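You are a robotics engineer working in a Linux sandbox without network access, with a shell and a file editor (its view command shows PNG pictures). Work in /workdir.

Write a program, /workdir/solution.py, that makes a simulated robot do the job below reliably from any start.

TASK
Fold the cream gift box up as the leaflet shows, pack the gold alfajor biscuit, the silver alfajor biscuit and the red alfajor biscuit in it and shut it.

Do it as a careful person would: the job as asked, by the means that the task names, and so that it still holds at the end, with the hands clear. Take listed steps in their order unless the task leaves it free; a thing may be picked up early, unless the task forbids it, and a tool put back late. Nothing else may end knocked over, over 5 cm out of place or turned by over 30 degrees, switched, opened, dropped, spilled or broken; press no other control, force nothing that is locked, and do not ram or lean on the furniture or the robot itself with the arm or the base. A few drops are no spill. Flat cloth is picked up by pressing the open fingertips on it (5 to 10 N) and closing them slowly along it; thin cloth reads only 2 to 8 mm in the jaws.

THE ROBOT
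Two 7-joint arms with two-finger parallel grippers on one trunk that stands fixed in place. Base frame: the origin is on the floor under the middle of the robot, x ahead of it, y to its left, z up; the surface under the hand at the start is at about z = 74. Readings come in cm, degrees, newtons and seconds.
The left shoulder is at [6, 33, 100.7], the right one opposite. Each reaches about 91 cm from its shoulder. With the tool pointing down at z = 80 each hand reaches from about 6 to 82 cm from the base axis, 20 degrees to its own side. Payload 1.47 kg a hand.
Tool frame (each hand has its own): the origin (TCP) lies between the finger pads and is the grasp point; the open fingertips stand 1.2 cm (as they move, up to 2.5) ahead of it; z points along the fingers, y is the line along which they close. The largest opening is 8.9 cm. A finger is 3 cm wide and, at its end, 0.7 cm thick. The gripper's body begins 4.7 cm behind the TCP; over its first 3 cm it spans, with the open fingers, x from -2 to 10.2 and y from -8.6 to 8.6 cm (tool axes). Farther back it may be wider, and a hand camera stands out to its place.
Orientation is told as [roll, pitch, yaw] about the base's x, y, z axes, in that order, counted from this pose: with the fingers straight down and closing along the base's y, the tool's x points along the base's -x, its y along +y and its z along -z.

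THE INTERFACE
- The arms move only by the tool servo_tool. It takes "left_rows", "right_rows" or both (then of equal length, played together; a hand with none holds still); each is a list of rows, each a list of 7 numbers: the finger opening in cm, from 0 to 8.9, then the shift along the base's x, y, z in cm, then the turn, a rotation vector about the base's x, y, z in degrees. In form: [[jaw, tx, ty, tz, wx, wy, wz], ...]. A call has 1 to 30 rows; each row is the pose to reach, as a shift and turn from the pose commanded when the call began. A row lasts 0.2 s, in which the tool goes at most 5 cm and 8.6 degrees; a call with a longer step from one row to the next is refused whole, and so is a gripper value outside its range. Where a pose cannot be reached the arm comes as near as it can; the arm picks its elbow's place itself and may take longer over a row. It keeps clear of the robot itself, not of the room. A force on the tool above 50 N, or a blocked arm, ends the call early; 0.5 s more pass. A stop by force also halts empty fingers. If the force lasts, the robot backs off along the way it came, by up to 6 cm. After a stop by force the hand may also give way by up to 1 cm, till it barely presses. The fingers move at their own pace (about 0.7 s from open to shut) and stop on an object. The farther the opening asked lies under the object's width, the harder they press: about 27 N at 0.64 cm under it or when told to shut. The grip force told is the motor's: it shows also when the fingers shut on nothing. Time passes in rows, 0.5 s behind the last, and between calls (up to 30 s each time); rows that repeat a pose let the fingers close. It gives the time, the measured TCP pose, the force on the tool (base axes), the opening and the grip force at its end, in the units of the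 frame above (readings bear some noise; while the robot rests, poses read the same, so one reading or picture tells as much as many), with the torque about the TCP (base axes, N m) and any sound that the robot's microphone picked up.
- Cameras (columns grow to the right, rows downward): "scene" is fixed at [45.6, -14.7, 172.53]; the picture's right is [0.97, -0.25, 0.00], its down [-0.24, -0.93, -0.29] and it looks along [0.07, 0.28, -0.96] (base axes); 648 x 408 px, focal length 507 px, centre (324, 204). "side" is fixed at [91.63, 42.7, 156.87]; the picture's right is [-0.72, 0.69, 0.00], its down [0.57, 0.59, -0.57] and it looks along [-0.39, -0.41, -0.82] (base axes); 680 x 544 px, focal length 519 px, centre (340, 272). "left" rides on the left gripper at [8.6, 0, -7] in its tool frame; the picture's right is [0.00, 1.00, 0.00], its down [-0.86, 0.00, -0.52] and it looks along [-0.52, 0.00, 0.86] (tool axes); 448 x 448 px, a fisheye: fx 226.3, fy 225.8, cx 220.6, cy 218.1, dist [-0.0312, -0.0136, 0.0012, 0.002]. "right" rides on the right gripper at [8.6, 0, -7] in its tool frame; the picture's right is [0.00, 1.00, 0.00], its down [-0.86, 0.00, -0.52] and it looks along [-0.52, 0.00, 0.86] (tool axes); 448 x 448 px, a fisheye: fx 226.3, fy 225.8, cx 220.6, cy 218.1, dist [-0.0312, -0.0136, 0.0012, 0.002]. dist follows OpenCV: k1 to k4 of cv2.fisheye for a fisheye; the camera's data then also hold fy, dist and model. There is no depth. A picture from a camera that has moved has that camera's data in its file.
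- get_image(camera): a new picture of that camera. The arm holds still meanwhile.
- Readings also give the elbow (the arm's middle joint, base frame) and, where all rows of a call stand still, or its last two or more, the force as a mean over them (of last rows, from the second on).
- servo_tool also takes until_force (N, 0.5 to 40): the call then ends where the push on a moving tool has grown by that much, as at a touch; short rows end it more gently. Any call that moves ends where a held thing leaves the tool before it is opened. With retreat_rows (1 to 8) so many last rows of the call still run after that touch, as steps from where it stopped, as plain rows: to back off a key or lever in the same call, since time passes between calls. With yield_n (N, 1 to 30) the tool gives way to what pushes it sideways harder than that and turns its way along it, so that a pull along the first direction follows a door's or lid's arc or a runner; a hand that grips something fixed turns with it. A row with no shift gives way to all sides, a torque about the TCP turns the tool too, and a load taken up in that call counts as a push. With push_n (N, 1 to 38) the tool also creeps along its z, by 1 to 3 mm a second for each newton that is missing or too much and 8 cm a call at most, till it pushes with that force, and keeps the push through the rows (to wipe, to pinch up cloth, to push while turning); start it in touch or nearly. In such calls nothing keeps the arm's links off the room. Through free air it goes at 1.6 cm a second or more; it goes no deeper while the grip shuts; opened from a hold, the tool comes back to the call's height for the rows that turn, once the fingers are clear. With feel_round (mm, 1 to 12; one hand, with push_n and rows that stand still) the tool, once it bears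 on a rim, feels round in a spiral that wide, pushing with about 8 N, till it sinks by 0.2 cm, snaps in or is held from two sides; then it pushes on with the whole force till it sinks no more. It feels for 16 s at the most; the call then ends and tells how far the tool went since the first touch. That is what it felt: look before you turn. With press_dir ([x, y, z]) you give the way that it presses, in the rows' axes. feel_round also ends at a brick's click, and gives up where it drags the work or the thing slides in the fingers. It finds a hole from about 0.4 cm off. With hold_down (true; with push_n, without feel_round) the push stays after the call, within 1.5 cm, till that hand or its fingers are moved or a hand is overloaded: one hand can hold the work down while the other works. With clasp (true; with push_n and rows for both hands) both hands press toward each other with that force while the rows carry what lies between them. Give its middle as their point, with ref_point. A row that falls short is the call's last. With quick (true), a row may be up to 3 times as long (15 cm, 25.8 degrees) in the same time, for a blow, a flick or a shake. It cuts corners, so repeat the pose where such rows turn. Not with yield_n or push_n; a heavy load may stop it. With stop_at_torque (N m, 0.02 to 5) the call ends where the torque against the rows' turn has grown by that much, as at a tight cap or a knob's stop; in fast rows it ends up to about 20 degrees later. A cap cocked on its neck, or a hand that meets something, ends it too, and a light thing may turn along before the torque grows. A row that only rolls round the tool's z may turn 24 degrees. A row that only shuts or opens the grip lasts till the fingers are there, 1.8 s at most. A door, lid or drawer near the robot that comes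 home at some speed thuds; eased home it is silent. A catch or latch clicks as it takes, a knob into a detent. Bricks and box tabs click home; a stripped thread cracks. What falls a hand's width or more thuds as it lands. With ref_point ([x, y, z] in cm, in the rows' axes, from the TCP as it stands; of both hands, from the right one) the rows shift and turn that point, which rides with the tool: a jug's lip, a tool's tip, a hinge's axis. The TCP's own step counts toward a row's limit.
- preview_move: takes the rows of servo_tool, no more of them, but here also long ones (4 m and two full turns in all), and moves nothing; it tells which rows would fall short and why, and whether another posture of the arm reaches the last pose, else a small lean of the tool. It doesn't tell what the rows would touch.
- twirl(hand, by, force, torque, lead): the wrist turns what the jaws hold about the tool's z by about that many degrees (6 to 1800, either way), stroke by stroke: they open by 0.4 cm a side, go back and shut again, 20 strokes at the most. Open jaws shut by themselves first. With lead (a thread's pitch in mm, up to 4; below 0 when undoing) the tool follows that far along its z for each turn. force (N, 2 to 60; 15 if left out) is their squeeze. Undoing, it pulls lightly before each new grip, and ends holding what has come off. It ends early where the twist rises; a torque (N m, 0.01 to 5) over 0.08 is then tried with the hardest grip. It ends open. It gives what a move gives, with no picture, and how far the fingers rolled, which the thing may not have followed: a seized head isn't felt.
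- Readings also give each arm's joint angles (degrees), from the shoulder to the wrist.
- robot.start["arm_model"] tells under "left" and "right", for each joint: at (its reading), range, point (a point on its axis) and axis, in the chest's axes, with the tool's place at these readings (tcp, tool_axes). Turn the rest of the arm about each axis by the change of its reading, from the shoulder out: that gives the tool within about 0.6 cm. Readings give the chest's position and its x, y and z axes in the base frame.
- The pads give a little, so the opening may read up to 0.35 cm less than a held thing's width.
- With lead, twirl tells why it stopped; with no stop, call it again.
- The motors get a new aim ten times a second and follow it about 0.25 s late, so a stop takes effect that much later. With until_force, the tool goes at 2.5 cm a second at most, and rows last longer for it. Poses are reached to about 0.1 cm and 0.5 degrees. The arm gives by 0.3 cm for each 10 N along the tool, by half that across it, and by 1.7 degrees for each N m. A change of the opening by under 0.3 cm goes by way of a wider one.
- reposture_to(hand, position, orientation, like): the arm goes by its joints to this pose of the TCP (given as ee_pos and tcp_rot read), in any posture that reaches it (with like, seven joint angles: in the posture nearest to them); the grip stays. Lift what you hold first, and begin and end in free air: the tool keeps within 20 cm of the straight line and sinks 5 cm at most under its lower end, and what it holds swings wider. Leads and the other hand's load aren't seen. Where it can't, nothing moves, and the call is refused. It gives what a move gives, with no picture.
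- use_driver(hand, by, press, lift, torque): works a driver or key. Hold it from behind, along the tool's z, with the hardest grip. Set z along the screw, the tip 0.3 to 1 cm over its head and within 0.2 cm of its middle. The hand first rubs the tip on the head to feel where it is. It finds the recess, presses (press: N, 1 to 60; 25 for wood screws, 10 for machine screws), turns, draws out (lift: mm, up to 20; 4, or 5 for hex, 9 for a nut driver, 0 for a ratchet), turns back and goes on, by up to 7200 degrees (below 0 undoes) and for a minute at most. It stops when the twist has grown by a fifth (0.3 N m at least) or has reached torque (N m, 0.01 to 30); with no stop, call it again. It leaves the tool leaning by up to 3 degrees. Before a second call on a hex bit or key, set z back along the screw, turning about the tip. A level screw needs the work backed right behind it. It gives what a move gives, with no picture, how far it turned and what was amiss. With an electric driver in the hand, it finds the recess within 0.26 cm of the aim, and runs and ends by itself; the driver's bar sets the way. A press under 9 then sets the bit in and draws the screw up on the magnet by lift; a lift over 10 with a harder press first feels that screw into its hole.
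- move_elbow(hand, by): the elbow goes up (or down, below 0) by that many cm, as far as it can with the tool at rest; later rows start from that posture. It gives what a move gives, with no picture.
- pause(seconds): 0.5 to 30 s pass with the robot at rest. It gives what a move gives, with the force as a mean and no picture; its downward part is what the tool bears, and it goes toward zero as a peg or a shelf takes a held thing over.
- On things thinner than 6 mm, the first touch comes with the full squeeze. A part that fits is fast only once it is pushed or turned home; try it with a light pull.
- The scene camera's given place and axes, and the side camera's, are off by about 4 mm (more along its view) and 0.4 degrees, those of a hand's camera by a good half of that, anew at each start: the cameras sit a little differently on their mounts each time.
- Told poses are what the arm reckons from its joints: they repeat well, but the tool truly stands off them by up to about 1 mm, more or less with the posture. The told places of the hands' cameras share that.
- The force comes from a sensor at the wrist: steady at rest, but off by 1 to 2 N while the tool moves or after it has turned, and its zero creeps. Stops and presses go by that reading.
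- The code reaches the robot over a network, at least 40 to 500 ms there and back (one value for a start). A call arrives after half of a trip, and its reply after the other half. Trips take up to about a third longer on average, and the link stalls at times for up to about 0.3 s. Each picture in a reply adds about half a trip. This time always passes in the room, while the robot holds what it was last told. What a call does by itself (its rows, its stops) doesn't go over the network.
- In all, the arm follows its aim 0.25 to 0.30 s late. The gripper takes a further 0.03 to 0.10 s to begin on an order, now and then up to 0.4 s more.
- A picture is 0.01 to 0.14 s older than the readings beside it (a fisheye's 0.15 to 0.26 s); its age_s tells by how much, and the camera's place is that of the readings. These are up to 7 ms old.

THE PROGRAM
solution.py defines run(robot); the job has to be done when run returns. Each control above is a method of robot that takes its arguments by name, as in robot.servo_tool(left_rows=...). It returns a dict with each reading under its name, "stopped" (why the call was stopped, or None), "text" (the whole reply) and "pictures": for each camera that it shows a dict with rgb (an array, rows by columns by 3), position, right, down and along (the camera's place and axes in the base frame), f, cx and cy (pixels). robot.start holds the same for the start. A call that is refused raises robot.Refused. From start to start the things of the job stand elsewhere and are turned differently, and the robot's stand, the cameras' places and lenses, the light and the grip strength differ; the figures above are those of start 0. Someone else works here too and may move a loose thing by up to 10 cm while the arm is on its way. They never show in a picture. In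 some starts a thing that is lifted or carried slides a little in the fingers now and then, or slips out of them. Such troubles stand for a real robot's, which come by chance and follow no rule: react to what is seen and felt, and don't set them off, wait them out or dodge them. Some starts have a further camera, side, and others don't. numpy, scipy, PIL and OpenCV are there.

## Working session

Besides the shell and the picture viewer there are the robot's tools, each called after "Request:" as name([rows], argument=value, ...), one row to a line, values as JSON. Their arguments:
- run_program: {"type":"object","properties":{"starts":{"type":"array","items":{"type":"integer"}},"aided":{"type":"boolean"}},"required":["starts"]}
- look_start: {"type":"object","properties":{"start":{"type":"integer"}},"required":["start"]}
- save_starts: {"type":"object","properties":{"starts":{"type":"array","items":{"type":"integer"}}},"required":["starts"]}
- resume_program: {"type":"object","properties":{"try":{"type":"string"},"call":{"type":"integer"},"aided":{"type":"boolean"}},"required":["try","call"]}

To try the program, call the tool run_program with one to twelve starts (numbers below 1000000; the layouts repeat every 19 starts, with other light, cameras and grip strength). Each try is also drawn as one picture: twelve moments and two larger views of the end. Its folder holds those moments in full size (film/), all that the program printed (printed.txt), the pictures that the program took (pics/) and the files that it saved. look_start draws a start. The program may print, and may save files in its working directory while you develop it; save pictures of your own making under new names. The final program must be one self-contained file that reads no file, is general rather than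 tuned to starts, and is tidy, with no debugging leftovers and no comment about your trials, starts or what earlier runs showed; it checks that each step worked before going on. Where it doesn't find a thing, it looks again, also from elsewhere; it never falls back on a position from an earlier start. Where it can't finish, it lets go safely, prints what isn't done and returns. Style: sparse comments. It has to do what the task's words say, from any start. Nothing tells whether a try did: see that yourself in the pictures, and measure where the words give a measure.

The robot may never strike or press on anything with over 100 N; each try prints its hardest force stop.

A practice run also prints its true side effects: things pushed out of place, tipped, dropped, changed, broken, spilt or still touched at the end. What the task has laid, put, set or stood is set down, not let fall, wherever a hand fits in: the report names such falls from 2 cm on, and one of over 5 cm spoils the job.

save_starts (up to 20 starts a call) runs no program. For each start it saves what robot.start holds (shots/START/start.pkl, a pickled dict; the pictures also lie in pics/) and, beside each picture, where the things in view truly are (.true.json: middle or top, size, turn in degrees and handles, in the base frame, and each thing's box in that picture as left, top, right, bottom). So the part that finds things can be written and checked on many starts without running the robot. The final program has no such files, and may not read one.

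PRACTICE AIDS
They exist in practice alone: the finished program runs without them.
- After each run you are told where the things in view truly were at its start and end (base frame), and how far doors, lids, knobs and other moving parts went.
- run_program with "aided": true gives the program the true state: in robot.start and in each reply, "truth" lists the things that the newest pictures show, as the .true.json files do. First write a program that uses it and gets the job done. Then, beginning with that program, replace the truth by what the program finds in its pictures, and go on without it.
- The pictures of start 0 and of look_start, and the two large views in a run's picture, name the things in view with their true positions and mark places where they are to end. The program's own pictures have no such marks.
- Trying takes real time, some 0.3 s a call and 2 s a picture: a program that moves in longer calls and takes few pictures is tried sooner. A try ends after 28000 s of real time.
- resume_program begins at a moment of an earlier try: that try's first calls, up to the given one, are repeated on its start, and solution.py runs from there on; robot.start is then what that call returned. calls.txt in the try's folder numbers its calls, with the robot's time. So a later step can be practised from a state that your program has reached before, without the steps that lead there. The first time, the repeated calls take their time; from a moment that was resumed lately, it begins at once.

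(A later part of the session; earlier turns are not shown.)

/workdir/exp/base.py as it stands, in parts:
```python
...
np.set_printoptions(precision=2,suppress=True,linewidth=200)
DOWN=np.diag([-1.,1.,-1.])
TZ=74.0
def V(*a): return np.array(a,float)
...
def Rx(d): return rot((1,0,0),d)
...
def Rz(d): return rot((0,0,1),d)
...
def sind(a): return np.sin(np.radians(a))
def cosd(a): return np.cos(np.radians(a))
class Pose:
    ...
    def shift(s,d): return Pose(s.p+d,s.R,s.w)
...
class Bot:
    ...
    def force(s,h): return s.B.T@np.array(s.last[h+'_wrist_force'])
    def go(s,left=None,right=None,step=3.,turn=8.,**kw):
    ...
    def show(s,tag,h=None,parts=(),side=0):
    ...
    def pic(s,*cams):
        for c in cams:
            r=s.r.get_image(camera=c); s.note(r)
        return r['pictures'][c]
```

Request:
run_program(starts=[0,1], aided=true)

```text
start 0: the program ran to its end; ended at 61 s after 33 calls; force stops 0; side effects: none; picture: runs/006_start0/film.png
truly, at the start (base frame, cm): cream gift box middle [57.4, 5.3, 74.1], turned -94.0 degrees; alfajor biscuit middle [76.2, 24.5, 74.9], turned 19.0 degrees; cream gift box inside top [57.5, 5.3, 74.3], turned -94.0 degrees; alfajor biscuit middle [53.8, -16.1, 74.9], turned -102.0 degrees; alfajor biscuit middle [45.9, 28.4, 74.9], turned 66.0 degrees; cream gift box right front ear middle [48.4, -6.3, 74.1], turned to -0.0 degrees (shut 90.0, open 0.0); cream gift box left front ear middle [50.3, 18.2, 74.1], turned to -0.0 degrees (shut 90.0, open 0.0); cream gift box right side middle [56.4, -7.0, 74.1], turned to 0.0 degrees (shut 90.0, open 0.0); cream gift box left side middle [58.3, 17.6, 74.1], turned to 0.0 degrees (shut 90.0, open 0.0); cream gift box wall top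 middle [47.1, 6.1, 74.1], turned to -0.0 degrees (shut 90.0, open 0.0); cream gift box inner wall middle [44.7, 6.3, 74.1], turned to -0.0 degrees (shut 90.0, open 0.0); cream gift box front wall middle [49.6, 5.9, 74.1], turned to -0.0 degrees (shut 90.0, open 0.0); cream gift box right back ear middle [64.1, -7.5, 74.1], turned to 0.0 degrees (shut 90.0, open 0.0); cream gift box left back ear middle [66.1, 17.0, 74.1], turned to 0.0 degrees (shut 90.0, open 0.0); cream gift box back wall middle [65.2, 4.7, 74.1], turned to -0.0 degrees (shut 90.0, open 0.0); cream gift box right lid wing middle [71.8, -7.1, 74.1], turned to 0.0 degrees (shut 90.0, open 0.0)
truly, at the end (base frame, cm): cream gift box middle [57.4, 2.7, 74.1], turned -94.0 degrees; alfajor biscuit middle [76.2, 24.5, 74.9], turned 19.0 degrees; cream gift box inside top [57.6, 2.7, 74.3], turned -94.0 degrees; alfajor biscuit middle [53.8, -16.1, 74.9], turned -102.0 degrees; alfajor biscuit middle [45.9, 28.4, 74.9], turned 66.0 degrees; cream gift box right side middle [56.5, -9.5, 74.2], turned to 1.0 degrees (shut 90.0, open 0.0); cream gift box left side middle [58.4, 14.9, 75.0], turned to 22.4 degrees (shut 90.0, open 0.0); cream gift box right back ear middle [64.2, -10.1, 74.2], turned to 0.1 degrees (shut 90.0, open 0.0); cream gift box left front ear middle [50.4, 15.5, 75.0], turned to 0.0 degrees (shut 90.0, open 0.0); cream gift box left back ear middle [66.1, 14.2, 75.0], turned to 0.0 degrees (shut 90.0, open 0.0); cream gift box right front ear middle [48.5, -8.9, 74.2], turned to 0.0 degrees (shut 90.0, open 0.0); cream gift box front wall middle [49.6, 3.3, 74.2], turned to 0.1 degrees (shut 90.0, open 0.0); cream gift box back wall middle [65.3, 2.1, 74.2], turned to 0.0 degrees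 (shut 90.0, open 0.0); cream gift box wall top middle [47.2, 3.5, 74.2], turned to -0.0 degrees (shut 90.0, open 0.0); cream gift box inner wall middle [44.7, 3.7, 74.2], turned to -0.0 degrees (shut 90.0, open 0.0); cream gift box right lid wing middle [71.9, -9.7, 74.2], turned to 0.4 degrees (shut 90.0, open 0.0)
truly, parts that move: cream gift box right front ear turns from 90 (shut) to 0 (open) degrees: -0 at the start, -0 to -0 on the way, 0 at the end; cream gift box left front ear turns from 90 (shut) to 0 (open) degrees: -0 at the start, -0 to -0 on the way, 0 at the end; cream gift box right side turns from 90 (shut) to 0 (open) degrees: 0 at the start, 0 to 1 on the way, 1 at the end; cream gift box left side turns from 90 (shut) to 0 (open) degrees: 0 at the start, 0 to 48.2 on the way, 22.4 at the end; cream gift box wall top turns from 90 (shut) to 0 (open) degrees: -0 at the start, -0 to -0 on the way, -0 at the end; cream gift box inner wall turns from 90 (shut) to 0 (open) degrees: -0 at the start, -0 to -0 on the way, -0 at the end; cream gift box front wall turns from 90 (shut) to 0 (open) degrees: -0 at the start, -0 to 0.1 on the way, 0.1 at the end; cream gift box right back ear turns from 90 (shut) to 0 (open) degrees: 0 at the start, 0 to 0.1 on the way, 0.1 at the end
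  t=48 l tip[-0.07  4.19  0.82] w0.00 F[-0.2  -0.02  0.  ] r tip[  1.26 -13.44   2.06] w0.00 F[ 0.28  0.22 -0.4 ] box[ 0.21 -2.59  0.1 ] 1/0 RS=1 LS=22
   ! ['right hand out of reach, approached as far as the arm can: row 1 (row 1: joint 7 at its end (1 is at the shoulder); short by 0.3 cm and 3.0 degrees)']
in         t=49 r tip[  1.26 -13.44   2.05] w0.00 F[ 0.26  0.52 -0.4 ] box[ 0.21 -2.59  0.1 ] 1/0 RS=1 LS=22
   ! ['right hand out of reach, approached as far as the arm can: row 1 (row 1: joint 7 at its end (1 is at the shoulder); short by 0.3 cm and 3.0 degrees)']
in         t=50 r tip[  1.26 -13.44   2.05] w0.00 F[ 0.17  0.41 -0.4 ] box[ 0.21 -2.59  0.1 ] 1/0 RS=1 LS=22
   ! ['right hand out of reach, approached as far as the arm can: row 1 (row 1: joint 7 at its end (1 is at the shoulder); short by 0.3 cm and 3.0 degrees)']
in         t=52 r tip[  1.26 -13.44   2.05] w0.00 F[ 0.26  0.52 -0.3 ] box[ 0.21 -2.59  0.1 ] 1/0 RS=1 LS=22
   ! ['right hand out of reach, approached as far as the arm can: row 1 (row 1: joint 7 at its end (1 is at the shoulder); short by 0.2 cm and 3.0 degrees)']
in         t=53 r tip[  1.14 -13.52   1.92] w0.00 F[ 0.28  0.22 -0.5 ] box[ 0.21 -2.59  0.1 ] 1/0 RS=1 LS=22
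   ! ['right hand out of reach, approached as far as the arm can: row 1 (row 1: joint 7 at its end (1 is at the shoulder); short by 0.3 cm and 5.0 degrees)']
arc 12     t=54 r tip[  1.15 -13.52   1.92] w0.00 F[ 0.36  0.53 -0.5 ] box[ 0.21 -2.59  0.1 ] 1/0 RS=1 LS=22
   ! ['right hand out of reach, approached as far as the arm can: row 1 (row 1: joint 7 at its end (1 is at the shoulder); short by 0.3 cm and 6.0 degrees)']
arc 20     t=56 r tip[  1.15 -13.53   1.92] w0.00 F[ 0.28  0.32 -0.6 ] box[ 0.21 -2.59  0.1 ] 1/0 RS=1 LS=22
   ! ['right hand out of reach, approached as far as the arm can: row 1 (row 1: joint 7 at its end (1 is at the shoulder); short by 0.2 cm and 7.0 degrees)']
arc 28     t=57 r tip[  1.15 -13.52   1.92] w0.00 F[ 0.26  0.52 -0.6 ] box[ 0.21 -2.59  0.1 ] 1/0 RS=1 LS=22
   ! ['right hand out of reach, approached as far as the arm can: row 1 (row 1: joint 7 at its end (1 is at the shoulder); short by 0.2 cm and 7.0 degrees)']
arc 36     t=58 r tip[  1.15 -13.53   1.92] w0.00 F[ 0.16  0.51 -0.6 ] box[ 0.21 -2.59  0.1 ] 1/0 RS=1 LS=22
   ! ['right hand out of reach, approached as far as the arm can: row 1 (row 1: joint 7 at its end (1 is at the shoulder); short by 0.3 cm and 5.0 degrees)']
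off        t=60 box[ 0.21 -2.59  0.1 ] 1/0 RS=1 LS=22

start 1: the program ran to its end; ended at 28 s after 22 calls; force stops 0; side effects: gift is still touched; picture: runs/006_start1/film.png
truly, at the start (base frame, cm): cream gift box middle [54.9, 6.3, 74.1], turned -85.0 degrees; alfajor biscuit middle [46.9, 32.6, 74.9], turned 12.0 degrees; cream gift box inside top [55.1, 6.3, 74.3], turned -85.0 degrees; alfajor biscuit middle [65.0, -20.3, 74.9], turned 164.0 degrees; alfajor biscuit middle [77.6, 38.7, 74.9], turned -9.0 degrees; cream gift box right front ear middle [48.0, -6.6, 74.1], turned to -0.0 degrees (shut 90.0, open 0.0); cream gift box right side middle [56.0, -6.0, 74.1], turned to 0.0 degrees (shut 90.0, open 0.0); cream gift box wall top middle [44.7, 5.4, 74.1], turned to -0.0 degrees (shut 90.0, open 0.0); cream gift box inner wall middle [42.2, 5.2, 74.1], turned to -0.0 degrees (shut 90.0, open 0.0); cream gift box front wall middle [47.1, 5.6, 74.1], turned to -0.0 degrees (shut 90.0, open 0.0); cream gift box right back ear middle [63.7, -5.3, 74.1], turned to 0.0 degrees (shut 90.0, open 0.0); cream gift box left front ear middle [45.9, 17.9, 74.1], turned to -0.0 degrees (shut 90.0, open 0.0); cream gift box left side middle [53.9, 18.6, 74.1], turned to 0.0 degrees (shut 90.0, open 0.0); cream gift box left back ear middle [61.6, 19.2, 74.1], turned to 0.0 degrees (shut 90.0, open 0.0); cream gift box back wall middle [62.7, 7.0, 74.1], turned to -0.0 degrees (shut 90.0, open 0.0); cream gift box right lid wing middle [71.2, -3.6, 74.1], turned to 0.0 degrees (shut 90.0, open 0.0)
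truly, at the end (base frame, cm): cream gift box middle [55.0, 6.7, 74.1], turned -85.0 degrees; alfajor biscuit middle [46.9, 32.6, 74.9], turned 12.0 degrees; cream gift box inside top [55.1, 6.7, 74.3], turned -85.0 degrees; alfajor biscuit middle [65.0, -20.3, 74.9], turned 164.0 degrees; alfajor biscuit middle [77.6, 38.7, 74.9], turned -9.0 degrees; cream gift box right side middle [56.0, -5.6, 74.2], turned to 0.1 degrees (shut 90.0, open 0.0); cream gift box left side middle [53.9, 18.9, 74.2], turned to 2.6 degrees (shut 90.0, open 0.0); cream gift box right back ear middle [63.8, -4.9, 74.2], turned to 0.1 degrees (shut 90.0, open 0.0); cream gift box front wall middle [47.2, 6.0, 74.2], turned to 0.1 degrees (shut 90.0, open 0.0); cream gift box back wall middle [62.8, 7.3, 74.1], turned to 0.0 degrees (shut 90.0, open 0.0); cream gift box right front ear middle [48.0, -6.3, 74.2], turned to 0.0 degrees (shut 90.0, open 0.0); cream gift box left back ear middle [61.6, 19.6, 74.2], turned to 0.0 degrees (shut 90.0, open 0.0); cream gift box left front ear middle [45.9, 18.2, 74.2], turned to -0.0 degrees (shut 90.0, open 0.0); cream gift box wall top middle [44.7, 5.8, 74.2], turned to -0.0 degrees (shut 90.0, open 0.0); cream gift box inner wall middle [42.3, 5.6, 74.2], turned to -0.0 degrees (shut 90.0, open 0.0); cream gift box right lid wing middle [71.3, -3.2, 74.2], turned to 0.0 degrees (shut 90.0, open 0.0)
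truly, parts that move: cream gift box right front ear turns from 90 (shut) to 0 (open) degrees: -0 at the start, -0 to -0 on the way, 0 at the end; cream gift box right side turns from 90 (shut) to 0 (open) degrees: 0 at the start, 0 to 0.1 on the way, 0.1 at the end; cream gift box wall top turns from 90 (shut) to 0 (open) degrees: -0 at the start, -0 to -0 on the way, -0 at the end; cream gift box inner wall turns from 90 (shut) to 0 (open) degrees: -0 at the start, -0 to -0 on the way, -0 at the end; cream gift box front wall turns from 90 (shut) to 0 (open) degrees: -0 at the start, -0 to 0.1 on the way, 0.1 at the end; cream gift box right back ear turns from 90 (shut) to 0 (open) degrees: 0 at the start, 0 to 0.1 on the way, 0.1 at the end; cream gift box left front ear turns from 90 (shut) to 0 (open) degrees: -0 at the start, -0 to -0 on the way, -0 at the end; cream gift box left side turns from 90 (shut) to 0 (open) degrees: 0 at the start, 0 to 15.9 on the way, 2.6 at the end
 arm can: row 2 (row 2: joint 7 at its end (1 is at the shoulder); short by 0.5 cm and 5.0 degrees)']
down       t=20 l tip[0.07 5.77 0.29] w0.00 F[-1.1  1.2  8. ] r tip[  0.99 -12.38   2.15] w0.00 F[ 0.29 -0.12  0.2 ] box[0.13 0.39 0.1 ] 0/0 LS=3
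   ! ['right hand out of reach, approached as far as the arm can: row 1 (row 1: joint 7 at its end (1 is at the shoulder); short by 0.3 cm and 3.0 degrees)']
in         t=20 r tip[  0.99 -12.38   2.16] w0.00 F[0.31 0.07 0.1 ] box[0.13 0.39 0.1 ] 0/0 LS=3
   ! ['right hand out of reach, approached as far as the arm can: row 1 (row 1: joint 7 at its end (1 is at the shoulder); short by 0.2 cm and 3.0 degrees)']
in         t=21 r tip[  0.93 -12.48   2.1 ] w0.00 F[0.32 0.17 0.  ] box[0.13 0.39 0.1 ] 0/0 LS=3
   ! ['right hand out of reach, approached as far as the arm can: row 1 (row 1: joint 7 at its end (1 is at the shoulder); short by 0.3 cm and 4.0 degrees)']
in         t=22 r tip[  0.93 -12.49   2.09] w0.00 F[ 0.4  -0.03  0.2 ] box[0.13 0.39 0.1 ] 0/0 LS=3
   ! ['right hand out of reach, approached as far as the arm can: row 1 (row 1: joint 7 at its end (1 is at the shoulder); short by 0.3 cm and 4.0 degrees)']
in         t=23 r tip[  0.94 -12.48   2.09] w0.00 F[ 0.4  -0.03  0.2 ] box[0.13 0.39 0.1 ] 0/0 LS=3
   ! ['right hand out of reach, approached as far as the arm can: row 1 (row 1: joint 7 at its end (1 is at the shoulder); short by 0.2 cm and 4.0 degrees)']
arc 12     t=24 r tip[  0.93 -12.53   2.06] w0.00 F[0.31 0.07 0.2 ] box[0.13 0.39 0.1 ] 0/0 LS=3
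   ! ['right hand out of reach, approached as far as the arm can: row 1 (row 1: joint 7 at its end (1 is at the shoulder); short by 0.3 cm and 6.0 degrees)']
arc 20     t=25 r tip[  0.92 -12.52   2.05] w0.00 F[0.31 0.07 0.1 ] box[0.13 0.39 0.1 ] 0/0 LS=3
   ! ['right hand out of reach, approached as far as the arm can: row 1 (row 1: joint 7 at its end (1 is at the shoulder); short by 0.3 cm and 6.0 degrees)']
arc 28     t=26 r tip[  0.92 -12.52   2.06] w0.00 F[ 0.3  -0.03  0.1 ] box[0.13 0.39 0.1 ] 0/0 LS=3
   ! ['right hand out of reach, approached as far as the arm can: row 1 (row 1: joint 7 at its end (1 is at the shoulder); short by 0.3 cm and 7.0 degrees)']
arc 36     t=27 r tip[  0.92 -12.52   2.06] w0.00 F[0.31 0.07 0.2 ] box[0.13 0.39 0.1 ] 0/0 LS=3
   ! ['right hand out of reach, approached as far as the arm can: row 1 (row 1: joint 7 at its end (1 is at the shoulder); short by 0.3 cm and 4.0 degrees)']
off        t=28 box[0.13 0.39 0.1 ] 0/0 LS=3
```

```bash
cd /workdir; ls -la --time-style=full-iso runs/*/film.png | tail -3
```

```text
-rw-r--r-- 1 agent agent 1392394 1970-01-01 00:00:00.000000000 +0000 runs/005_start0/film.png
-rw-r--r-- 1 agent agent 1398706 1970-01-01 00:00:00.000000000 +0000 runs/006_start0/film.png
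-rw-r--r-- 1 agent agent 1165567 1970-01-01 00:00:00.000000000 +0000 runs/006_start1/film.png
```

```bash
cd /workdir; head -20 runs/006_start0/printed.txt | cut -c1-200; echo;  head -9 runs/006_start1/printed.txt | cut -c1-200
```

```text
down       t=6 l tip[-0.01 15.32  0.1 ] w8.56 F[-1.57  0.78  4.9 ] r tip[ 0.07 -6.    0.43] w0.00 F[-2.89 -2.84  8.1 ] box[-0.01  0.1   0.1 ] -0/0
in         t=7 l tip[ 0.06 14.55  0.11] w8.65 F[-0.7   5.06  4.3 ] box[-0.01  0.1   0.1 ] -0/0
arc 12     t=9 l tip[ 0.1  14.41  1.35] w8.76 F[-2.6   4.91 10.  ] box[0.  0.  0.1] -0/0 LS=16
arc 20     t=11 l tip[ 0.14 14.45  1.75] w8.69 F[-0.25  5.7   5.5 ] box[0.  0.  0.1] -0/0 LS=19
arc 28     t=13 l tip[ 0.15 14.2   2.48] w8.65 F[-2.51  7.63 11.4 ] box[0.  0.  0.1] -0/0 LS=28
arc 36     t=14 l tip[ 0.18 13.73  3.18] w8.51 F[-2.61  7.62 13.7 ] box[0.  0.  0.1] -0/0 LS=38
   ! ['stopped in row 1 (left hand): the held thing left the tool; the commanded pose is now the measured one']
off        t=15 box[ 0.11 -0.09  0.1 ] -0/0 LS=14
push 70    t=22 l tip[-0.03 11.68  2.75] w5.04 F[-0.12  4.   -0.8 ] box[ 0.29 -1.18  0.3 ] 1/1 LS=48 RS=1
off        t=23 box[ 0.19 -1.19  0.1 ] 1/0 LS=30 RS=1
push 90    t=26 l tip[-0.05 10.56  2.92] w5.04 F[-0.02  2.81 -0.9 ] box[ 0.21 -2.59  0.2 ] 1/0 LS=48 RS=1
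off        t=27 box[ 0.21 -2.59  0.1 ] 1/0 LS=22 RS=1
push 105   t=29 l tip[-0.04  9.51  2.95] w4.99 F[ 0.08  0.21 -0.1 ] box[ 0.3  -2.58  0.1 ] 1/0 LS=22 RS=1
off        t=30 box[ 0.3  -2.58  0.1 ] 1/0 LS=22 RS=1
push 120   t=32 l tip[-0.03  8.79  2.62] w4.99 F[-0.22  0.18  0.  ] box[ 0.3  -2.58  0.1 ] 1/0 LS=22 RS=1
off        t=34 box[ 0.3  -2.58  0.1 ] 1/0 LS=22 RS=1
later      t=34 box[ 0.3  -2.58  0.1 ] 1/0 LS=22 RS=1
   ! ['right hand out of reach, approached as far as the arm can: row 9 (row 9: joint 7 at its end (1 is at the shoulder); short by 0.7 cm and 7.0 degrees)']
   ! ['right hand out of reach, approached as far as the arm can: row 2 (row 2: joint 7 at its end (1 is at the shoulder); short by 0.5 cm and 4.0 degrees)']
down       t=48 l tip[-0.07  4.19  0.82] w0.00 F[-0.2  -0.02  0.  ] r tip[  1.26 -13.44   2.06] w0.00 F[ 0.28  0.22 -0.4 ] box[ 0.21 -2.59  0.1 ] 1/0 RS=1 LS=22

down       t=5 l tip[-0.03 15.36  0.01] w8.50 F[-1.1   0.09  3.6 ] r tip[ 0.1  -5.97  0.43] w0.00 F[-1.91 -1.24  9.  ] box[0.11 0.09 0.1 ] 0/0
in         t=6 l tip[ 0.04 14.5   0.01] w8.61 F[-0.44  4.35  2.4 ] box[0.11 0.09 0.1 ] 0/0
arc 12     t=8 l tip[ 0.08 14.32  1.26] w8.79 F[-1.59  3.75  8.1 ] box[0.11 0.09 0.1 ] 0/0 LS=16
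   ! ['stopped in row 1 (left hand): the held thing left the tool; the commanded pose is now the measured one']
arc 20     t=9 l tip[ 0.08 13.45  1.78] w8.57 F[0.98 0.92 1.6 ] box[0.11 0.09 0.1 ] 0/0 LS=3
arc 28     t=10 l tip[ 0.09 13.34  2.22] w8.61 F[-0.83 -3.94  8.  ] box[0.12 0.29 0.1 ] 0/0 LS=3
arc 36     t=11 l tip[ 0.12 13.15  2.88] w8.50 F[-1.19 -1.   12.3 ] box[0.03 0.4  0.1 ] 0/0 LS=3
off        t=12 box[0.03 0.4  0.1 ] 0/0 LS=3
   ! ['right hand out of reach, approached as far as the arm can: row 8 (row 8: joint 7 at its end (1 is at the shoulder); short by 0.7 cm and 8.0 degrees)']
```

```bash
cd /workdir
python3 - <<'E'
s=open('exp/base.py').read()
s=s.replace("DOWN=np.diag","def print(*a):\n    open('log.txt','a').write(' '.join(map(str,a))+'\\n')\nDOWN=np.diag",1)
open('exp/base.py','w').write(s)
E
cat > exp/e4.py <<'E'
def run(robot):
    b=Bot(robot)
    var={57.4:0,54.9:1,55.1:2}[b.c[0]]
    follow=var!=2
    I=Rx(2)@(Rz(90) if var==1 else np.eye(3))
    off=1.5 if var==1 else .7
    def at(y,z,R): return b.at(V(0,y,z)+R@V(0,off,0),R@I,0)
    b.go(right=b.at((0,-8,1),Rx(25),0),left=at(15.5,1,np.eye(3)))
    b.go(right=b.at((0,-8,-.5),Rx(25),0),left=at(15.3,-.15,np.eye(3)),step=.3); b.show('down',('left','right'))
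    def arc(a,r,z=0): return at(10.15+r*cosd(a)+.15*sind(a),z+r*sind(a),Rx(a*.7 if follow else 1e-6))
    for r in (4.3,4.05,3.8,3.55):
        b.go(left=arc(0,r,-.15),step=.3); b.show('in','left')
        if b.force('left')[1]>5: break
    b.go(left=[arc(a,r) for a in range(0,41,4)],step=.4); b.show('arc','left')
    b.go(left=b.cmd['left'].shift(b.B@V(0,2,0)),step=.5); b.show('off')
    a0=b.seen['left side']['now']
    if a0>8:
        I=np.eye(3); off=.7
        def push(a,r=3.4): return at(10.15+r*cosd(a)+.15*sind(a),.15+r*sind(a)-.15*cosd(a),Rx(-min(45,max(5,105-a))))
        b.go(left=[at(15.5,2,Rx(-25)),at(15.3,.75,Rx(-25))]); b.go(left=[at(14.2,.75,Rx(-25)),push(22,3.6)],step=.5); b.show('under','left')
        last=20
        for top in (60,90,110,130,150):
            b.go(left=[push(a) for a in np.arange(last+10,top+1,10)],step=1); b.show('push %d'%top,('left','right'))
            if var==1: robot.pause(seconds=4)
            last=max(20,top-50)
            b.go(left=[push(a) for a in np.arange(top-10,last-1,-10)],step=1); b.show('off','left')
        robot.pause(seconds=3); b.pic('right'); b.show('later')
E
cat exp/base.py exp/e4.py > solution.py
```

```text
(no output)
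```

Request:
run_program(starts=[0,1,2], aided=true)

```text
start 0: the program ran to its end; ended at 14 s after 6 calls; force stops 0; side effects: gift is still touched; picture: runs/007_start0/film.png
truly, at the start (base frame, cm): cream gift box middle [57.4, 5.3, 74.1], turned -94.0 degrees; alfajor biscuit middle [76.2, 24.5, 74.9], turned 19.0 degrees; cream gift box inside top [57.5, 5.3, 74.3], turned -94.0 degrees; alfajor biscuit middle [53.8, -16.1, 74.9], turned -102.0 degrees; alfajor biscuit middle [45.9, 28.4, 74.9], turned 66.0 degrees; cream gift box right front ear middle [48.4, -6.3, 74.1], turned to -0.0 degrees (shut 90.0, open 0.0); cream gift box left front ear middle [50.3, 18.2, 74.1], turned to -0.0 degrees (shut 90.0, open 0.0); cream gift box right side middle [56.4, -7.0, 74.1], turned to 0.0 degrees (shut 90.0, open 0.0); cream gift box left side middle [58.3, 17.6, 74.1], turned to 0.0 degrees (shut 90.0, open 0.0); cream gift box wall top middle [47.1, 6.1, 74.1], turned to -0.0 degrees (shut 90.0, open 0.0); cream gift box inner wall middle [44.7, 6.3, 74.1], turned to -0.0 degrees (shut 90.0, open 0.0); cream gift box front wall middle [49.6, 5.9, 74.1], turned to -0.0 degrees (shut 90.0, open 0.0); cream gift box right back ear middle [64.1, -7.5, 74.1], turned to 0.0 degrees (shut 90.0, open 0.0); cream gift box left back ear middle [66.1, 17.0, 74.1], turned to 0.0 degrees (shut 90.0, open 0.0); cream gift box back wall middle [65.2, 4.7, 74.1], turned to -0.0 degrees (shut 90.0, open 0.0); cream gift box right lid wing middle [71.8, -7.1, 74.1], turned to 0.0 degrees (shut 90.0, open 0.0)
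truly, at the end (base frame, cm): cream gift box middle [57.5, 5.5, 74.1], turned -94.0 degrees; alfajor biscuit middle [76.2, 24.5, 74.9], turned 19.0 degrees; cream gift box inside top [57.6, 5.4, 74.3], turned -94.0 degrees; alfajor biscuit middle [53.8, -16.1, 74.9], turned -102.0 degrees; alfajor biscuit middle [45.9, 28.4, 74.9], turned 66.0 degrees; cream gift box right side middle [56.6, -6.8, 74.2], turned to 0.2 degrees (shut 90.0, open 0.0); cream gift box left side middle [58.3, 17.7, 74.2], turned to -0.0 degrees (shut 90.0, open 0.0); cream gift box right back ear middle [64.3, -7.4, 74.2], turned to 0.1 degrees (shut 90.0, open 0.0); cream gift box right front ear middle [48.5, -6.2, 74.2], turned to 0.0 degrees (shut 90.0, open 0.0); cream gift box left back ear middle [66.1, 17.1, 74.1], turned to 0.0 degrees (shut 90.0, open 0.0); cream gift box left front ear middle [50.3, 18.3, 74.2], turned to -0.0 degrees (shut 90.0, open 0.0); cream gift box back wall middle [65.3, 4.9, 74.2], turned to 0.1 degrees (shut 90.0, open 0.0); cream gift box front wall middle [49.6, 6.0, 74.2], turned to 0.0 degrees (shut 90.0, open 0.0); cream gift box wall top middle [47.2, 6.2, 74.2], turned to -0.0 degrees (shut 90.0, open 0.0); cream gift box right lid wing middle [72.0, -6.9, 74.2], turned to 0.0 degrees (shut 90.0, open 0.0); cream gift box inner wall middle [44.7, 6.4, 74.2], turned to -0.0 degrees (shut 90.0, open 0.0)
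truly, parts that move: cream gift box right front ear turns from 90 (shut) to 0 (open) degrees: -0 at the start, -0 to -0 on the way, 0 at the end; cream gift box left front ear turns from 90 (shut) to 0 (open) degrees: -0 at the start, -0 to -0 on the way, -0 at the end; cream gift box right side turns from 90 (shut) to 0 (open) degrees: 0 at the start, 0 to 0.2 on the way, 0.2 at the end; cream gift box left side turns from 90 (shut) to 0 (open) degrees: 0 at the start, 0 to 0 on the way, -0 at the end; cream gift box wall top turns from 90 (shut) to 0 (open) degrees: -0 at the start, -0 to -0 on the way, -0 at the end; cream gift box inner wall turns from 90 (shut) to 0 (open) degrees: -0 at the start, -0 to -0 on the way, -0 at the end; cream gift box front wall turns from 90 (shut) to 0 (open) degrees: -0 at the start, -0 to -0 on the way, 0 at the end; cream gift box right back ear turns from 90 (shut) to 0 (open) degrees: 0 at the start, 0 to 0.1 on the way, 0.1 at the end

start 1: the program crashed; ended at 4 s after 3 calls; force stops 0; side effects: none; picture: runs/007_start1/film.png
truly, at the start (base frame, cm): cream gift box middle [54.9, 6.3, 74.1], turned -85.0 degrees; alfajor biscuit middle [46.9, 32.6, 74.9], turned 12.0 degrees; cream gift box inside top [55.1, 6.3, 74.3], turned -85.0 degrees; alfajor biscuit middle [65.0, -20.3, 74.9], turned 164.0 degrees; alfajor biscuit middle [77.6, 38.7, 74.9], turned -9.0 degrees; cream gift box right front ear middle [48.0, -6.6, 74.1], turned to -0.0 degrees (shut 90.0, open 0.0); cream gift box right side middle [56.0, -6.0, 74.1], turned to 0.0 degrees (shut 90.0, open 0.0); cream gift box wall top middle [44.7, 5.4, 74.1], turned to -0.0 degrees (shut 90.0, open 0.0); cream gift box inner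 wall middle [42.2, 5.2, 74.1], turned to -0.0 degrees (shut 90.0, open 0.0); cream gift box front wall middle [47.1, 5.6, 74.1], turned to -0.0 degrees (shut 90.0, open 0.0); cream gift box right back ear middle [63.7, -5.3, 74.1], turned to 0.0 degrees (shut 90.0, open 0.0); cream gift box left front ear middle [45.9, 17.9, 74.1], turned to -0.0 degrees (shut 90.0, open 0.0); cream gift box left side middle [53.9, 18.6, 74.1], turned to 0.0 degrees (shut 90.0, open 0.0); cream gift box left back ear middle [61.6, 19.2, 74.1], turned to 0.0 degrees (shut 90.0, open 0.0); cream gift box back wall middle [62.7, 7.0, 74.1], turned to -0.0 degrees (shut 90.0, open 0.0); cream gift box right lid wing middle [71.2, -3.6, 74.1], turned to 0.0 degrees (shut 90.0, open 0.0)
truly, at the end (base frame, cm): cream gift box middle [54.9, 6.3, 74.1], turned -85.0 degrees; alfajor biscuit middle [46.9, 32.6, 74.9], turned 12.0 degrees; cream gift box inside top [55.1, 6.3, 74.3], turned -85.0 degrees; alfajor biscuit middle [65.0, -20.3, 74.9], turned 164.0 degrees; alfajor biscuit middle [77.6, 38.7, 74.9], turned -9.0 degrees; cream gift box right front ear middle [48.0, -6.6, 74.1], turned to -0.0 degrees (shut 90.0, open 0.0); cream gift box right side middle [56.0, -6.0, 74.1], turned to 0.0 degrees (shut 90.0, open 0.0); cream gift box front wall middle [47.1, 5.6, 74.1], turned to -0.0 degrees (shut 90.0, open 0.0); cream gift box wall top middle [44.7, 5.4, 74.1], turned to -0.0 degrees (shut 90.0, open 0.0); cream gift box right back ear middle [63.7, -5.3, 74.1], turned to 0.0 degrees (shut 90.0, open 0.0); cream gift box left side middle [53.9, 18.6, 74.1], turned to 0.0 degrees (shut 90.0, open 0.0); cream gift box inner wall middle [42.2, 5.2, 74.1], turned to -0.0 degrees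 (shut 90.0, open 0.0); cream gift box left front ear middle [45.9, 17.9, 74.1], turned to -0.0 degrees (shut 90.0, open 0.0); cream gift box left back ear middle [61.6, 19.2, 74.1], turned to 0.0 degrees (shut 90.0, open 0.0); cream gift box back wall middle [62.7, 7.0, 74.1], turned to -0.0 degrees (shut 90.0, open 0.0); cream gift box right lid wing middle [71.2, -3.6, 74.1], turned to 0.0 degrees (shut 90.0, open 0.0)
truly, parts that move: cream gift box right front ear turns from 90 (shut) to 0 (open) degrees: -0 at the start, -0 to -0 on the way, -0 at the end; cream gift box right side turns from 90 (shut) to 0 (open) degrees: 0 at the start, 0 to 0 on the way, 0 at the end; cream gift box wall top turns from 90 (shut) to 0 (open) degrees: -0 at the start, -0 to -0 on the way, -0 at the end; cream gift box inner wall turns from 90 (shut) to 0 (open) degrees: -0 at the start, -0 to -0 on the way, -0 at the end; cream gift box front wall turns from 90 (shut) to 0 (open) degrees: -0 at the start, -0 to -0 on the way, -0 at the end; cream gift box right back ear turns from 90 (shut) to 0 (open) degrees: 0 at the start, 0 to 0 on the way, 0 at the end; cream gift box left front ear turns from 90 (shut) to 0 (open) degrees: -0 at the start, -0 to -0 on the way, -0 at the end; cream gift box left side turns from 90 (shut) to 0 (open) degrees: 0 at the start, 0 to 0 on the way, 0 at the end
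Traceback (most recent call last):
  File "solution.py", line 86, in run
    b.go(right=b.at((0,-8,-.5),Rx(25),0),left=at(15.3,-.15,np.eye(3)),step=.3); b.show('down',('left','right'))
    ~~~~^^^^^^^^^^^^^^^^^^^^^^^^^^^^^^^^^^^^^^^^^^^^^^^^^^^^^^^^^^^^^^^^^^^^^^
  File "solution.py", line 57, in go
    r=s.last=s.r.servo_tool(**args,**kw); s.note(r)
             ~~~~~~~~~~~~~~^^^^^^^^^^^^^
Refused: row 1 steps farther than a row can; nothing moved

start 2: the program ran to its end; ended at 13 s after 6 calls; force stops 0; side effects: gift is still touched; picture: runs/007_start2/film.png
truly, at the start (base frame, cm): cream gift box middle [55.1, 0.8, 74.1], turned -102.0 degrees; alfajor biscuit middle [49.2, 35.3, 74.9], turned 56.0 degrees; cream gift box inside top [55.3, 0.8, 74.3], turned -102.0 degrees; alfajor biscuit middle [62.1, -23.8, 74.9], turned -60.0 degrees; alfajor biscuit middle [61.8, 33.6, 74.9], turned 86.0 degrees; cream gift box right front ear middle [44.7, -9.5, 74.1], turned to -0.0 degrees (shut 90.0, open 0.0); cream gift box right side middle [52.5, -11.2, 74.1], turned to 0.0 degrees (shut 90.0, open 0.0); cream gift box inner wall middle [42.6, 3.5, 74.1], turned to -0.0 degrees (shut 90.0, open 0.0); cream gift box left front ear middle [49.8, 14.5, 74.1], turned to -0.0 degrees (shut 90.0, open 0.0); cream gift box wall top middle [45.0, 3.0, 74.1], turned to -0.0 degrees (shut 90.0, open 0.0); cream gift box front wall middle [47.4, 2.5, 74.1], turned to -0.0 degrees (shut 90.0, open 0.0); cream gift box right back ear middle [60.1, -12.8, 74.1], turned to 0.0 degrees (shut 90.0, open 0.0); cream gift box left side middle [57.7, 12.9, 74.1], turned to 0.0 degrees (shut 90.0, open 0.0); cream gift box back wall middle [62.8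, -0.8, 74.1], turned to -0.0 degrees (shut 90.0, open 0.0)
truly, at the end (base frame, cm): cream gift box middle [55.2, 0.9, 74.1], turned -102.0 degrees; alfajor biscuit middle [49.2, 35.3, 74.9], turned 56.0 degrees; cream gift box inside top [55.4, 0.9, 74.3], turned -102.0 degrees; alfajor biscuit middle [62.1, -23.8, 74.9], turned -60.0 degrees; alfajor biscuit middle [61.8, 33.6, 74.9], turned 86.0 degrees; cream gift box right side middle [52.7, -11.2, 74.2], turned to 1.5 degrees (shut 90.0, open 0.0); cream gift box left side middle [57.8, 12.9, 74.4], turned to 5.4 degrees (shut 90.0, open 0.0); cream gift box right back ear middle [60.3, -12.7, 74.2], turned to 0.1 degrees (shut 90.0, open 0.0); cream gift box right front ear middle [44.9, -9.5, 74.2], turned to 0.0 degrees (shut 90.0, open 0.0); cream gift box left front ear middle [49.9, 14.6, 74.4], turned to -0.0 degrees (shut 90.0, open 0.0); cream gift box left back ear middle [65.4, 11.3, 74.4], turned to -0.0 degrees (shut 90.0, open 0.0); cream gift box front wall middle [47.6, 2.5, 74.2], turned to 0.1 degrees (shut 90.0, open 0.0); cream gift box back wall middle [62.9, -0.7, 74.2], turned to 0.1 degrees (shut 90.0, open 0.0); cream gift box wall top middle [45.1, 3.0, 74.2], turned to -0.0 degrees (shut 90.0, open 0.0); cream gift box right lid wing middle [68.0, -13.3, 74.2], turned to 0.6 degrees (shut 90.0, open 0.0); cream gift box inner wall middle [42.8, 3.5, 74.2], turned to -0.0 degrees (shut 90.0, open 0.0)
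truly, parts that move: cream gift box right front ear turns from 90 (shut) to 0 (open) degrees: -0 at the start, -0 to -0 on the way, 0 at the end; cream gift box right side turns from 90 (shut) to 0 (open) degrees: 0 at the start, 0 to 2.4 on the way, 1.5 at the end; cream gift box inner wall turns from 90 (shut) to 0 (open) degrees: -0 at the start, -0 to -0 on the way, -0 at the end; cream gift box left front ear turns from 90 (shut) to 0 (open) degrees: -0 at the start, -0 to -0 on the way, -0 at the end; cream gift box wall top turns from 90 (shut) to 0 (open) degrees: -0 at the start, -0 to -0 on the way, -0 at the end; cream gift box front wall turns from 90 (shut) to 0 (open) degrees: -0 at the start, -0 to 0.1 on the way, 0.1 at the end; cream gift box right back ear turns from 90 (shut) to 0 (open) degrees: 0 at the start, 0 to 0.1 on the way, 0.1 at the end; cream gift box left side turns from 90 (shut) to 0 (open) degrees: 0 at the start, 0 to 19.3 on the way, 5.4 at the end
```

```bash
cd /workdir; for d in runs/007*; do echo $d; cut -c1-220 $d/log.txt; done
```

```text
runs/007_start0
down       t=5 l tip[-0.   16.02  0.08] w0.00 F[-1.16  0.71  3.7 ] r tip[ 0.14 -7.93  0.35] w0.00 F[-4.68 -4.18 13.9 ] box[-0.01  0.1   0.1 ] 1/0
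in         t=7 l tip[ 0.06 15.3   0.08] w0.00 F[0.3  3.84 4.4 ] box[0.09 0.11 0.1 ] 1/0
in         t=8 l tip[ 0.06 15.28  0.09] w0.00 F[-0.48  6.08  5.2 ] box[0.09 0.11 0.1 ] 1/0
arc        t=12 l tip[-0.07 13.97  2.96] w0.00 F[ 0.21 -0.08 -0.3 ] box[-0.01  0.1   0.1 ] 1/0
off        t=13 box[0.08 0.21 0.1 ] 1/0
runs/007_start1
   ! ['left hand out of reach, approached as far as the arm can: row 6 (row 6: joint 7 at its end (1 is at the shoulder); short by 0.8 cm and 3.0 degrees)']
   ! ['left hand out of reach, approached as far as the arm can: row 2 (row 2: joint 7 at its end (1 is at the shoulder); short by 0.5 cm and 2.0 degrees)']
runs/007_start2
down       t=6 l tip[ 0.02 16.02  0.04] w0.00 F[-0.92  1.44  2.8 ] r tip[ 0.09 -7.9   0.37] w0.00 F[-2.47 -2.36 13.  ] box[0.08 0.12 0.1 ] -0/0
in         t=7 l tip[ 0.04 15.28  0.01] w0.00 F[-0.24  2.61  2.9 ] box[0.08 0.12 0.1 ] -0/0
in         t=8 l tip[ 0.05 15.26  0.01] w0.00 F[-1.47  5.01  4.2 ] box[0.08 0.12 0.1 ] -0/0
arc        t=11 l tip[-0.05 14.82  2.44] w0.00 F[ 0.84  8.15 -1.1 ] box[0.08 0.12 0.5 ] -0/2 LS=19 RS=2 BW=1 RLW=1
off        t=13 box[0.08 0.12 0.1 ] -0/0 RS=2 LS=5 RLW=1
```

```bash
cd /workdir; python3 -c "
import pickle,numpy as np
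for s in range(19):
    st=pickle.load(open('shots/%d/start.pkl'%s,'rb'));m=st['arm_model']
    print(s,np.round(m['left']['at']).astype(int),m['left']['axis'][6][2],np.round(m['right']['at']).astype(int),m['right']['axis'][6][2],st['left_tcp_rot'][2],st['right_tcp_rot'][2],m['left']['point'][0])
"
cat > exp/e5.py <<'E'
def run(robot):
    b=Bot(robot)
    var={57.4:0,54.9:1,55.1:2}[b.c[0]]
    W=4
    def at(y,z,t): return b.at(V(0,y,z),Rx(-t),W,1)
    T=7
    hold=b.at((0,0,-1.0),Rx(22),0)
    b.go(right=b.at((0,0,1),Rx(22),0),left=at(15.5,1,T))
    b.go(right=hold,left=at(15.3,-.1,T),step=.3); b.show('down',('left','right'),side=1)
    def arc(a,r,z=0,t=T): return at(10.15+r*cosd(a)+.15*sind(a),z+r*sind(a),t)
    r=3.5
    b.go(left=arc(0,r,-.1),step=.3); b.show('in','left',side=1)
    b.go(left=[at(10.15+4.35*cosd(a)-.85,4.35*sind(a),T) for a in range(0,26,5)],step=.4); b.show('arc','left',side=1)
    b.go(left=b.cmd['left'].shift(b.B@V(0,2,0)),step=.5); b.show('off',('left','right'),side=1)
    b.go(left=[at(15.5,1,20),at(15.3,.1,20)],right=hold,step=.5); b.go(left=[at(14.2,.1,20)],step=.3); b.show('under',('left','right'),side=1)
    def push(a,r=3.6): return at(10.15+r*cosd(a)+.15*sind(a),.15+r*sind(a)-.15*cosd(a),20)
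    b.go(left=[at(10.15+4.35*cosd(a)-.4,4.35*sind(a)-.4,20) for a in range(10,71,10)],step=.6); b.show('arc',('left','right'),side=1)
    b.go(left=b.cmd['left'].shift(b.B@V(0,3.5,-1)),step=.8); b.show('off','left',side=1)
    b.go(left=b.cmd['left'].shift(b.B@V(0,0,4)));
    def at(y,z,t): return b.at(V(0,y,z)+Rx(-t)@V(0,.7,0),Rx(-t),0)
    b.go(left=[at(16,6,20),at(15,2,20)],right=hold)
    last=40
    for top in (90,110,130,150):
        b.go(left=[push(a) for a in np.arange(last+10,top+1,10)],step=1); b.show('push %d'%top,('left','right'))
        if var==1: robot.pause(seconds=5); b.go(left=push(top)); b.show('wait','left')
        last=top-60
        b.go(left=[push(a) for a in np.arange(top-10,last-1,-10)],step=1); b.show('off','left')
    robot.pause(seconds=3); b.pic('right'); b.show('later')
E
cat exp/base.py exp/e5.py > solution.py
```

```text
0 [  73  -36  -55  126  -30   78 -149] 1.0 [  53  -10  -24  117   -4   72 -149] -1.0 0.1 0.0 [6.0, 33.0, 0.0]
1 [-53 -15  43 122  11  69 165] 1.0 [  27   -2    6  113    0   69 -148] -1.0 0.0 0.0 [6.0, 33.0, 0.0]
2 [  50  -33  -28  124  -15   86 -152] 1.0 [  61  -23  -22  119   -9   82 -138] -1.0 0.0 -0.1 [6.0, 33.0, 0.0]
3 [  61  -23  -22  119   -9   83 -139] 1.0 [ -84   34  103  110  -34   81 -152] -1.0 0.0 0.0 [6.0, 33.0, 0.0]
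4 [  71  -17  -46  116  -13   76 -150] 1.0 [ -65   30   90  107  -31   75 -147] -1.0 0.0 -0.1 [6.0, 33.0, 0.0]
5 [  36  -31  -18  125   -9   85 -159] 1.0 [  28    4    9  101   -1   76 -143] -1.0 0.1 0.0 [6.0, 33.0, 0.0]
6 [  95  -25  -70  117  -25   73 -145] 1.0 [  35   -7   -5  113   -1   74 -150] -1.0 0.0 0.0 [6.0, 33.0, 0.0]
7 [  40  -14  -14  121   -3   72 -153] 1.0 [  81  -28  -48  122  -21   79 -139] -1.0 0.0 0.0 [6.0, 33.0, 0.0]
8 [  80  -30  -56  128  -26   71 -144] 1.0 [  82  -29  -47  116  -21   85 -139] -1.0 0.0 -0.1 [6.0, 33.0, 0.0]
9 [  60  -30  -33  120  -16   85 -148] 1.0 [  30   -4    1  118    0   66 -150] -1.0 -0.1 -0.1 [6.0, 33.0, 0.0]
10 [  78  -25  -57  123  -22   73 -150] 1.0 [  49  -18  -11  118   -3   79 -141] -1.0 -0.2 -0.1 [6.0, 33.0, 0.0]
11 [  39  -13  -14  125   -3   68 -153] 1.0 [  85  -22  -50  113  -17   82 -140] -1.0 0.0 -0.1 [6.0, 33.0, 0.0]
12 [  40  -11  -13  119   -3   72 -152] 1.0 [  81  -28  -50  125  -22   75 -139] -1.0 -0.1 0.1 [6.0, 33.0, 0.0]
13 [-55 -37  33 125  19  87 152] 1.0 [  24    3   12  102   -1   75 -144] -1.0 0.0 -0.1 [6.0, 33.0, 0.0]
14 [  70  -28  -46  121  -20   79 -149] 1.0 [  83  -17  -50  117  -14   75 -142] -1.0 0.0 -0.1 [6.0, 33.0, 0.0]
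15 [  30   -4  -10  119   -1   66 -160] 1.0 [  80  -32  -46  120  -23   84 -139] -1.0 -0.1 -0.1 [6.0, 33.0, 0.0]
16 [  40   -9  -12  121   -2   68 -151] 1.0 [  79  -35  -46  125  -25   82 -138] -1.0 0.0 -0.2 [6.0, 33.0, 0.0]
17 [  53  -25  -27  119  -11   83 -151] 1.0 [  83  -28  -49  118  -21   81 -139] -1.0 -0.1 -0.1 [6.0, 33.0, 0.0]
18 [  38  -21  -15  120   -5   80 -156] 1.0 [  55  -11  -26  115   -5   75 -149] -1.0 0.0 0.0 [6.0, 33.0, 0.0]
```

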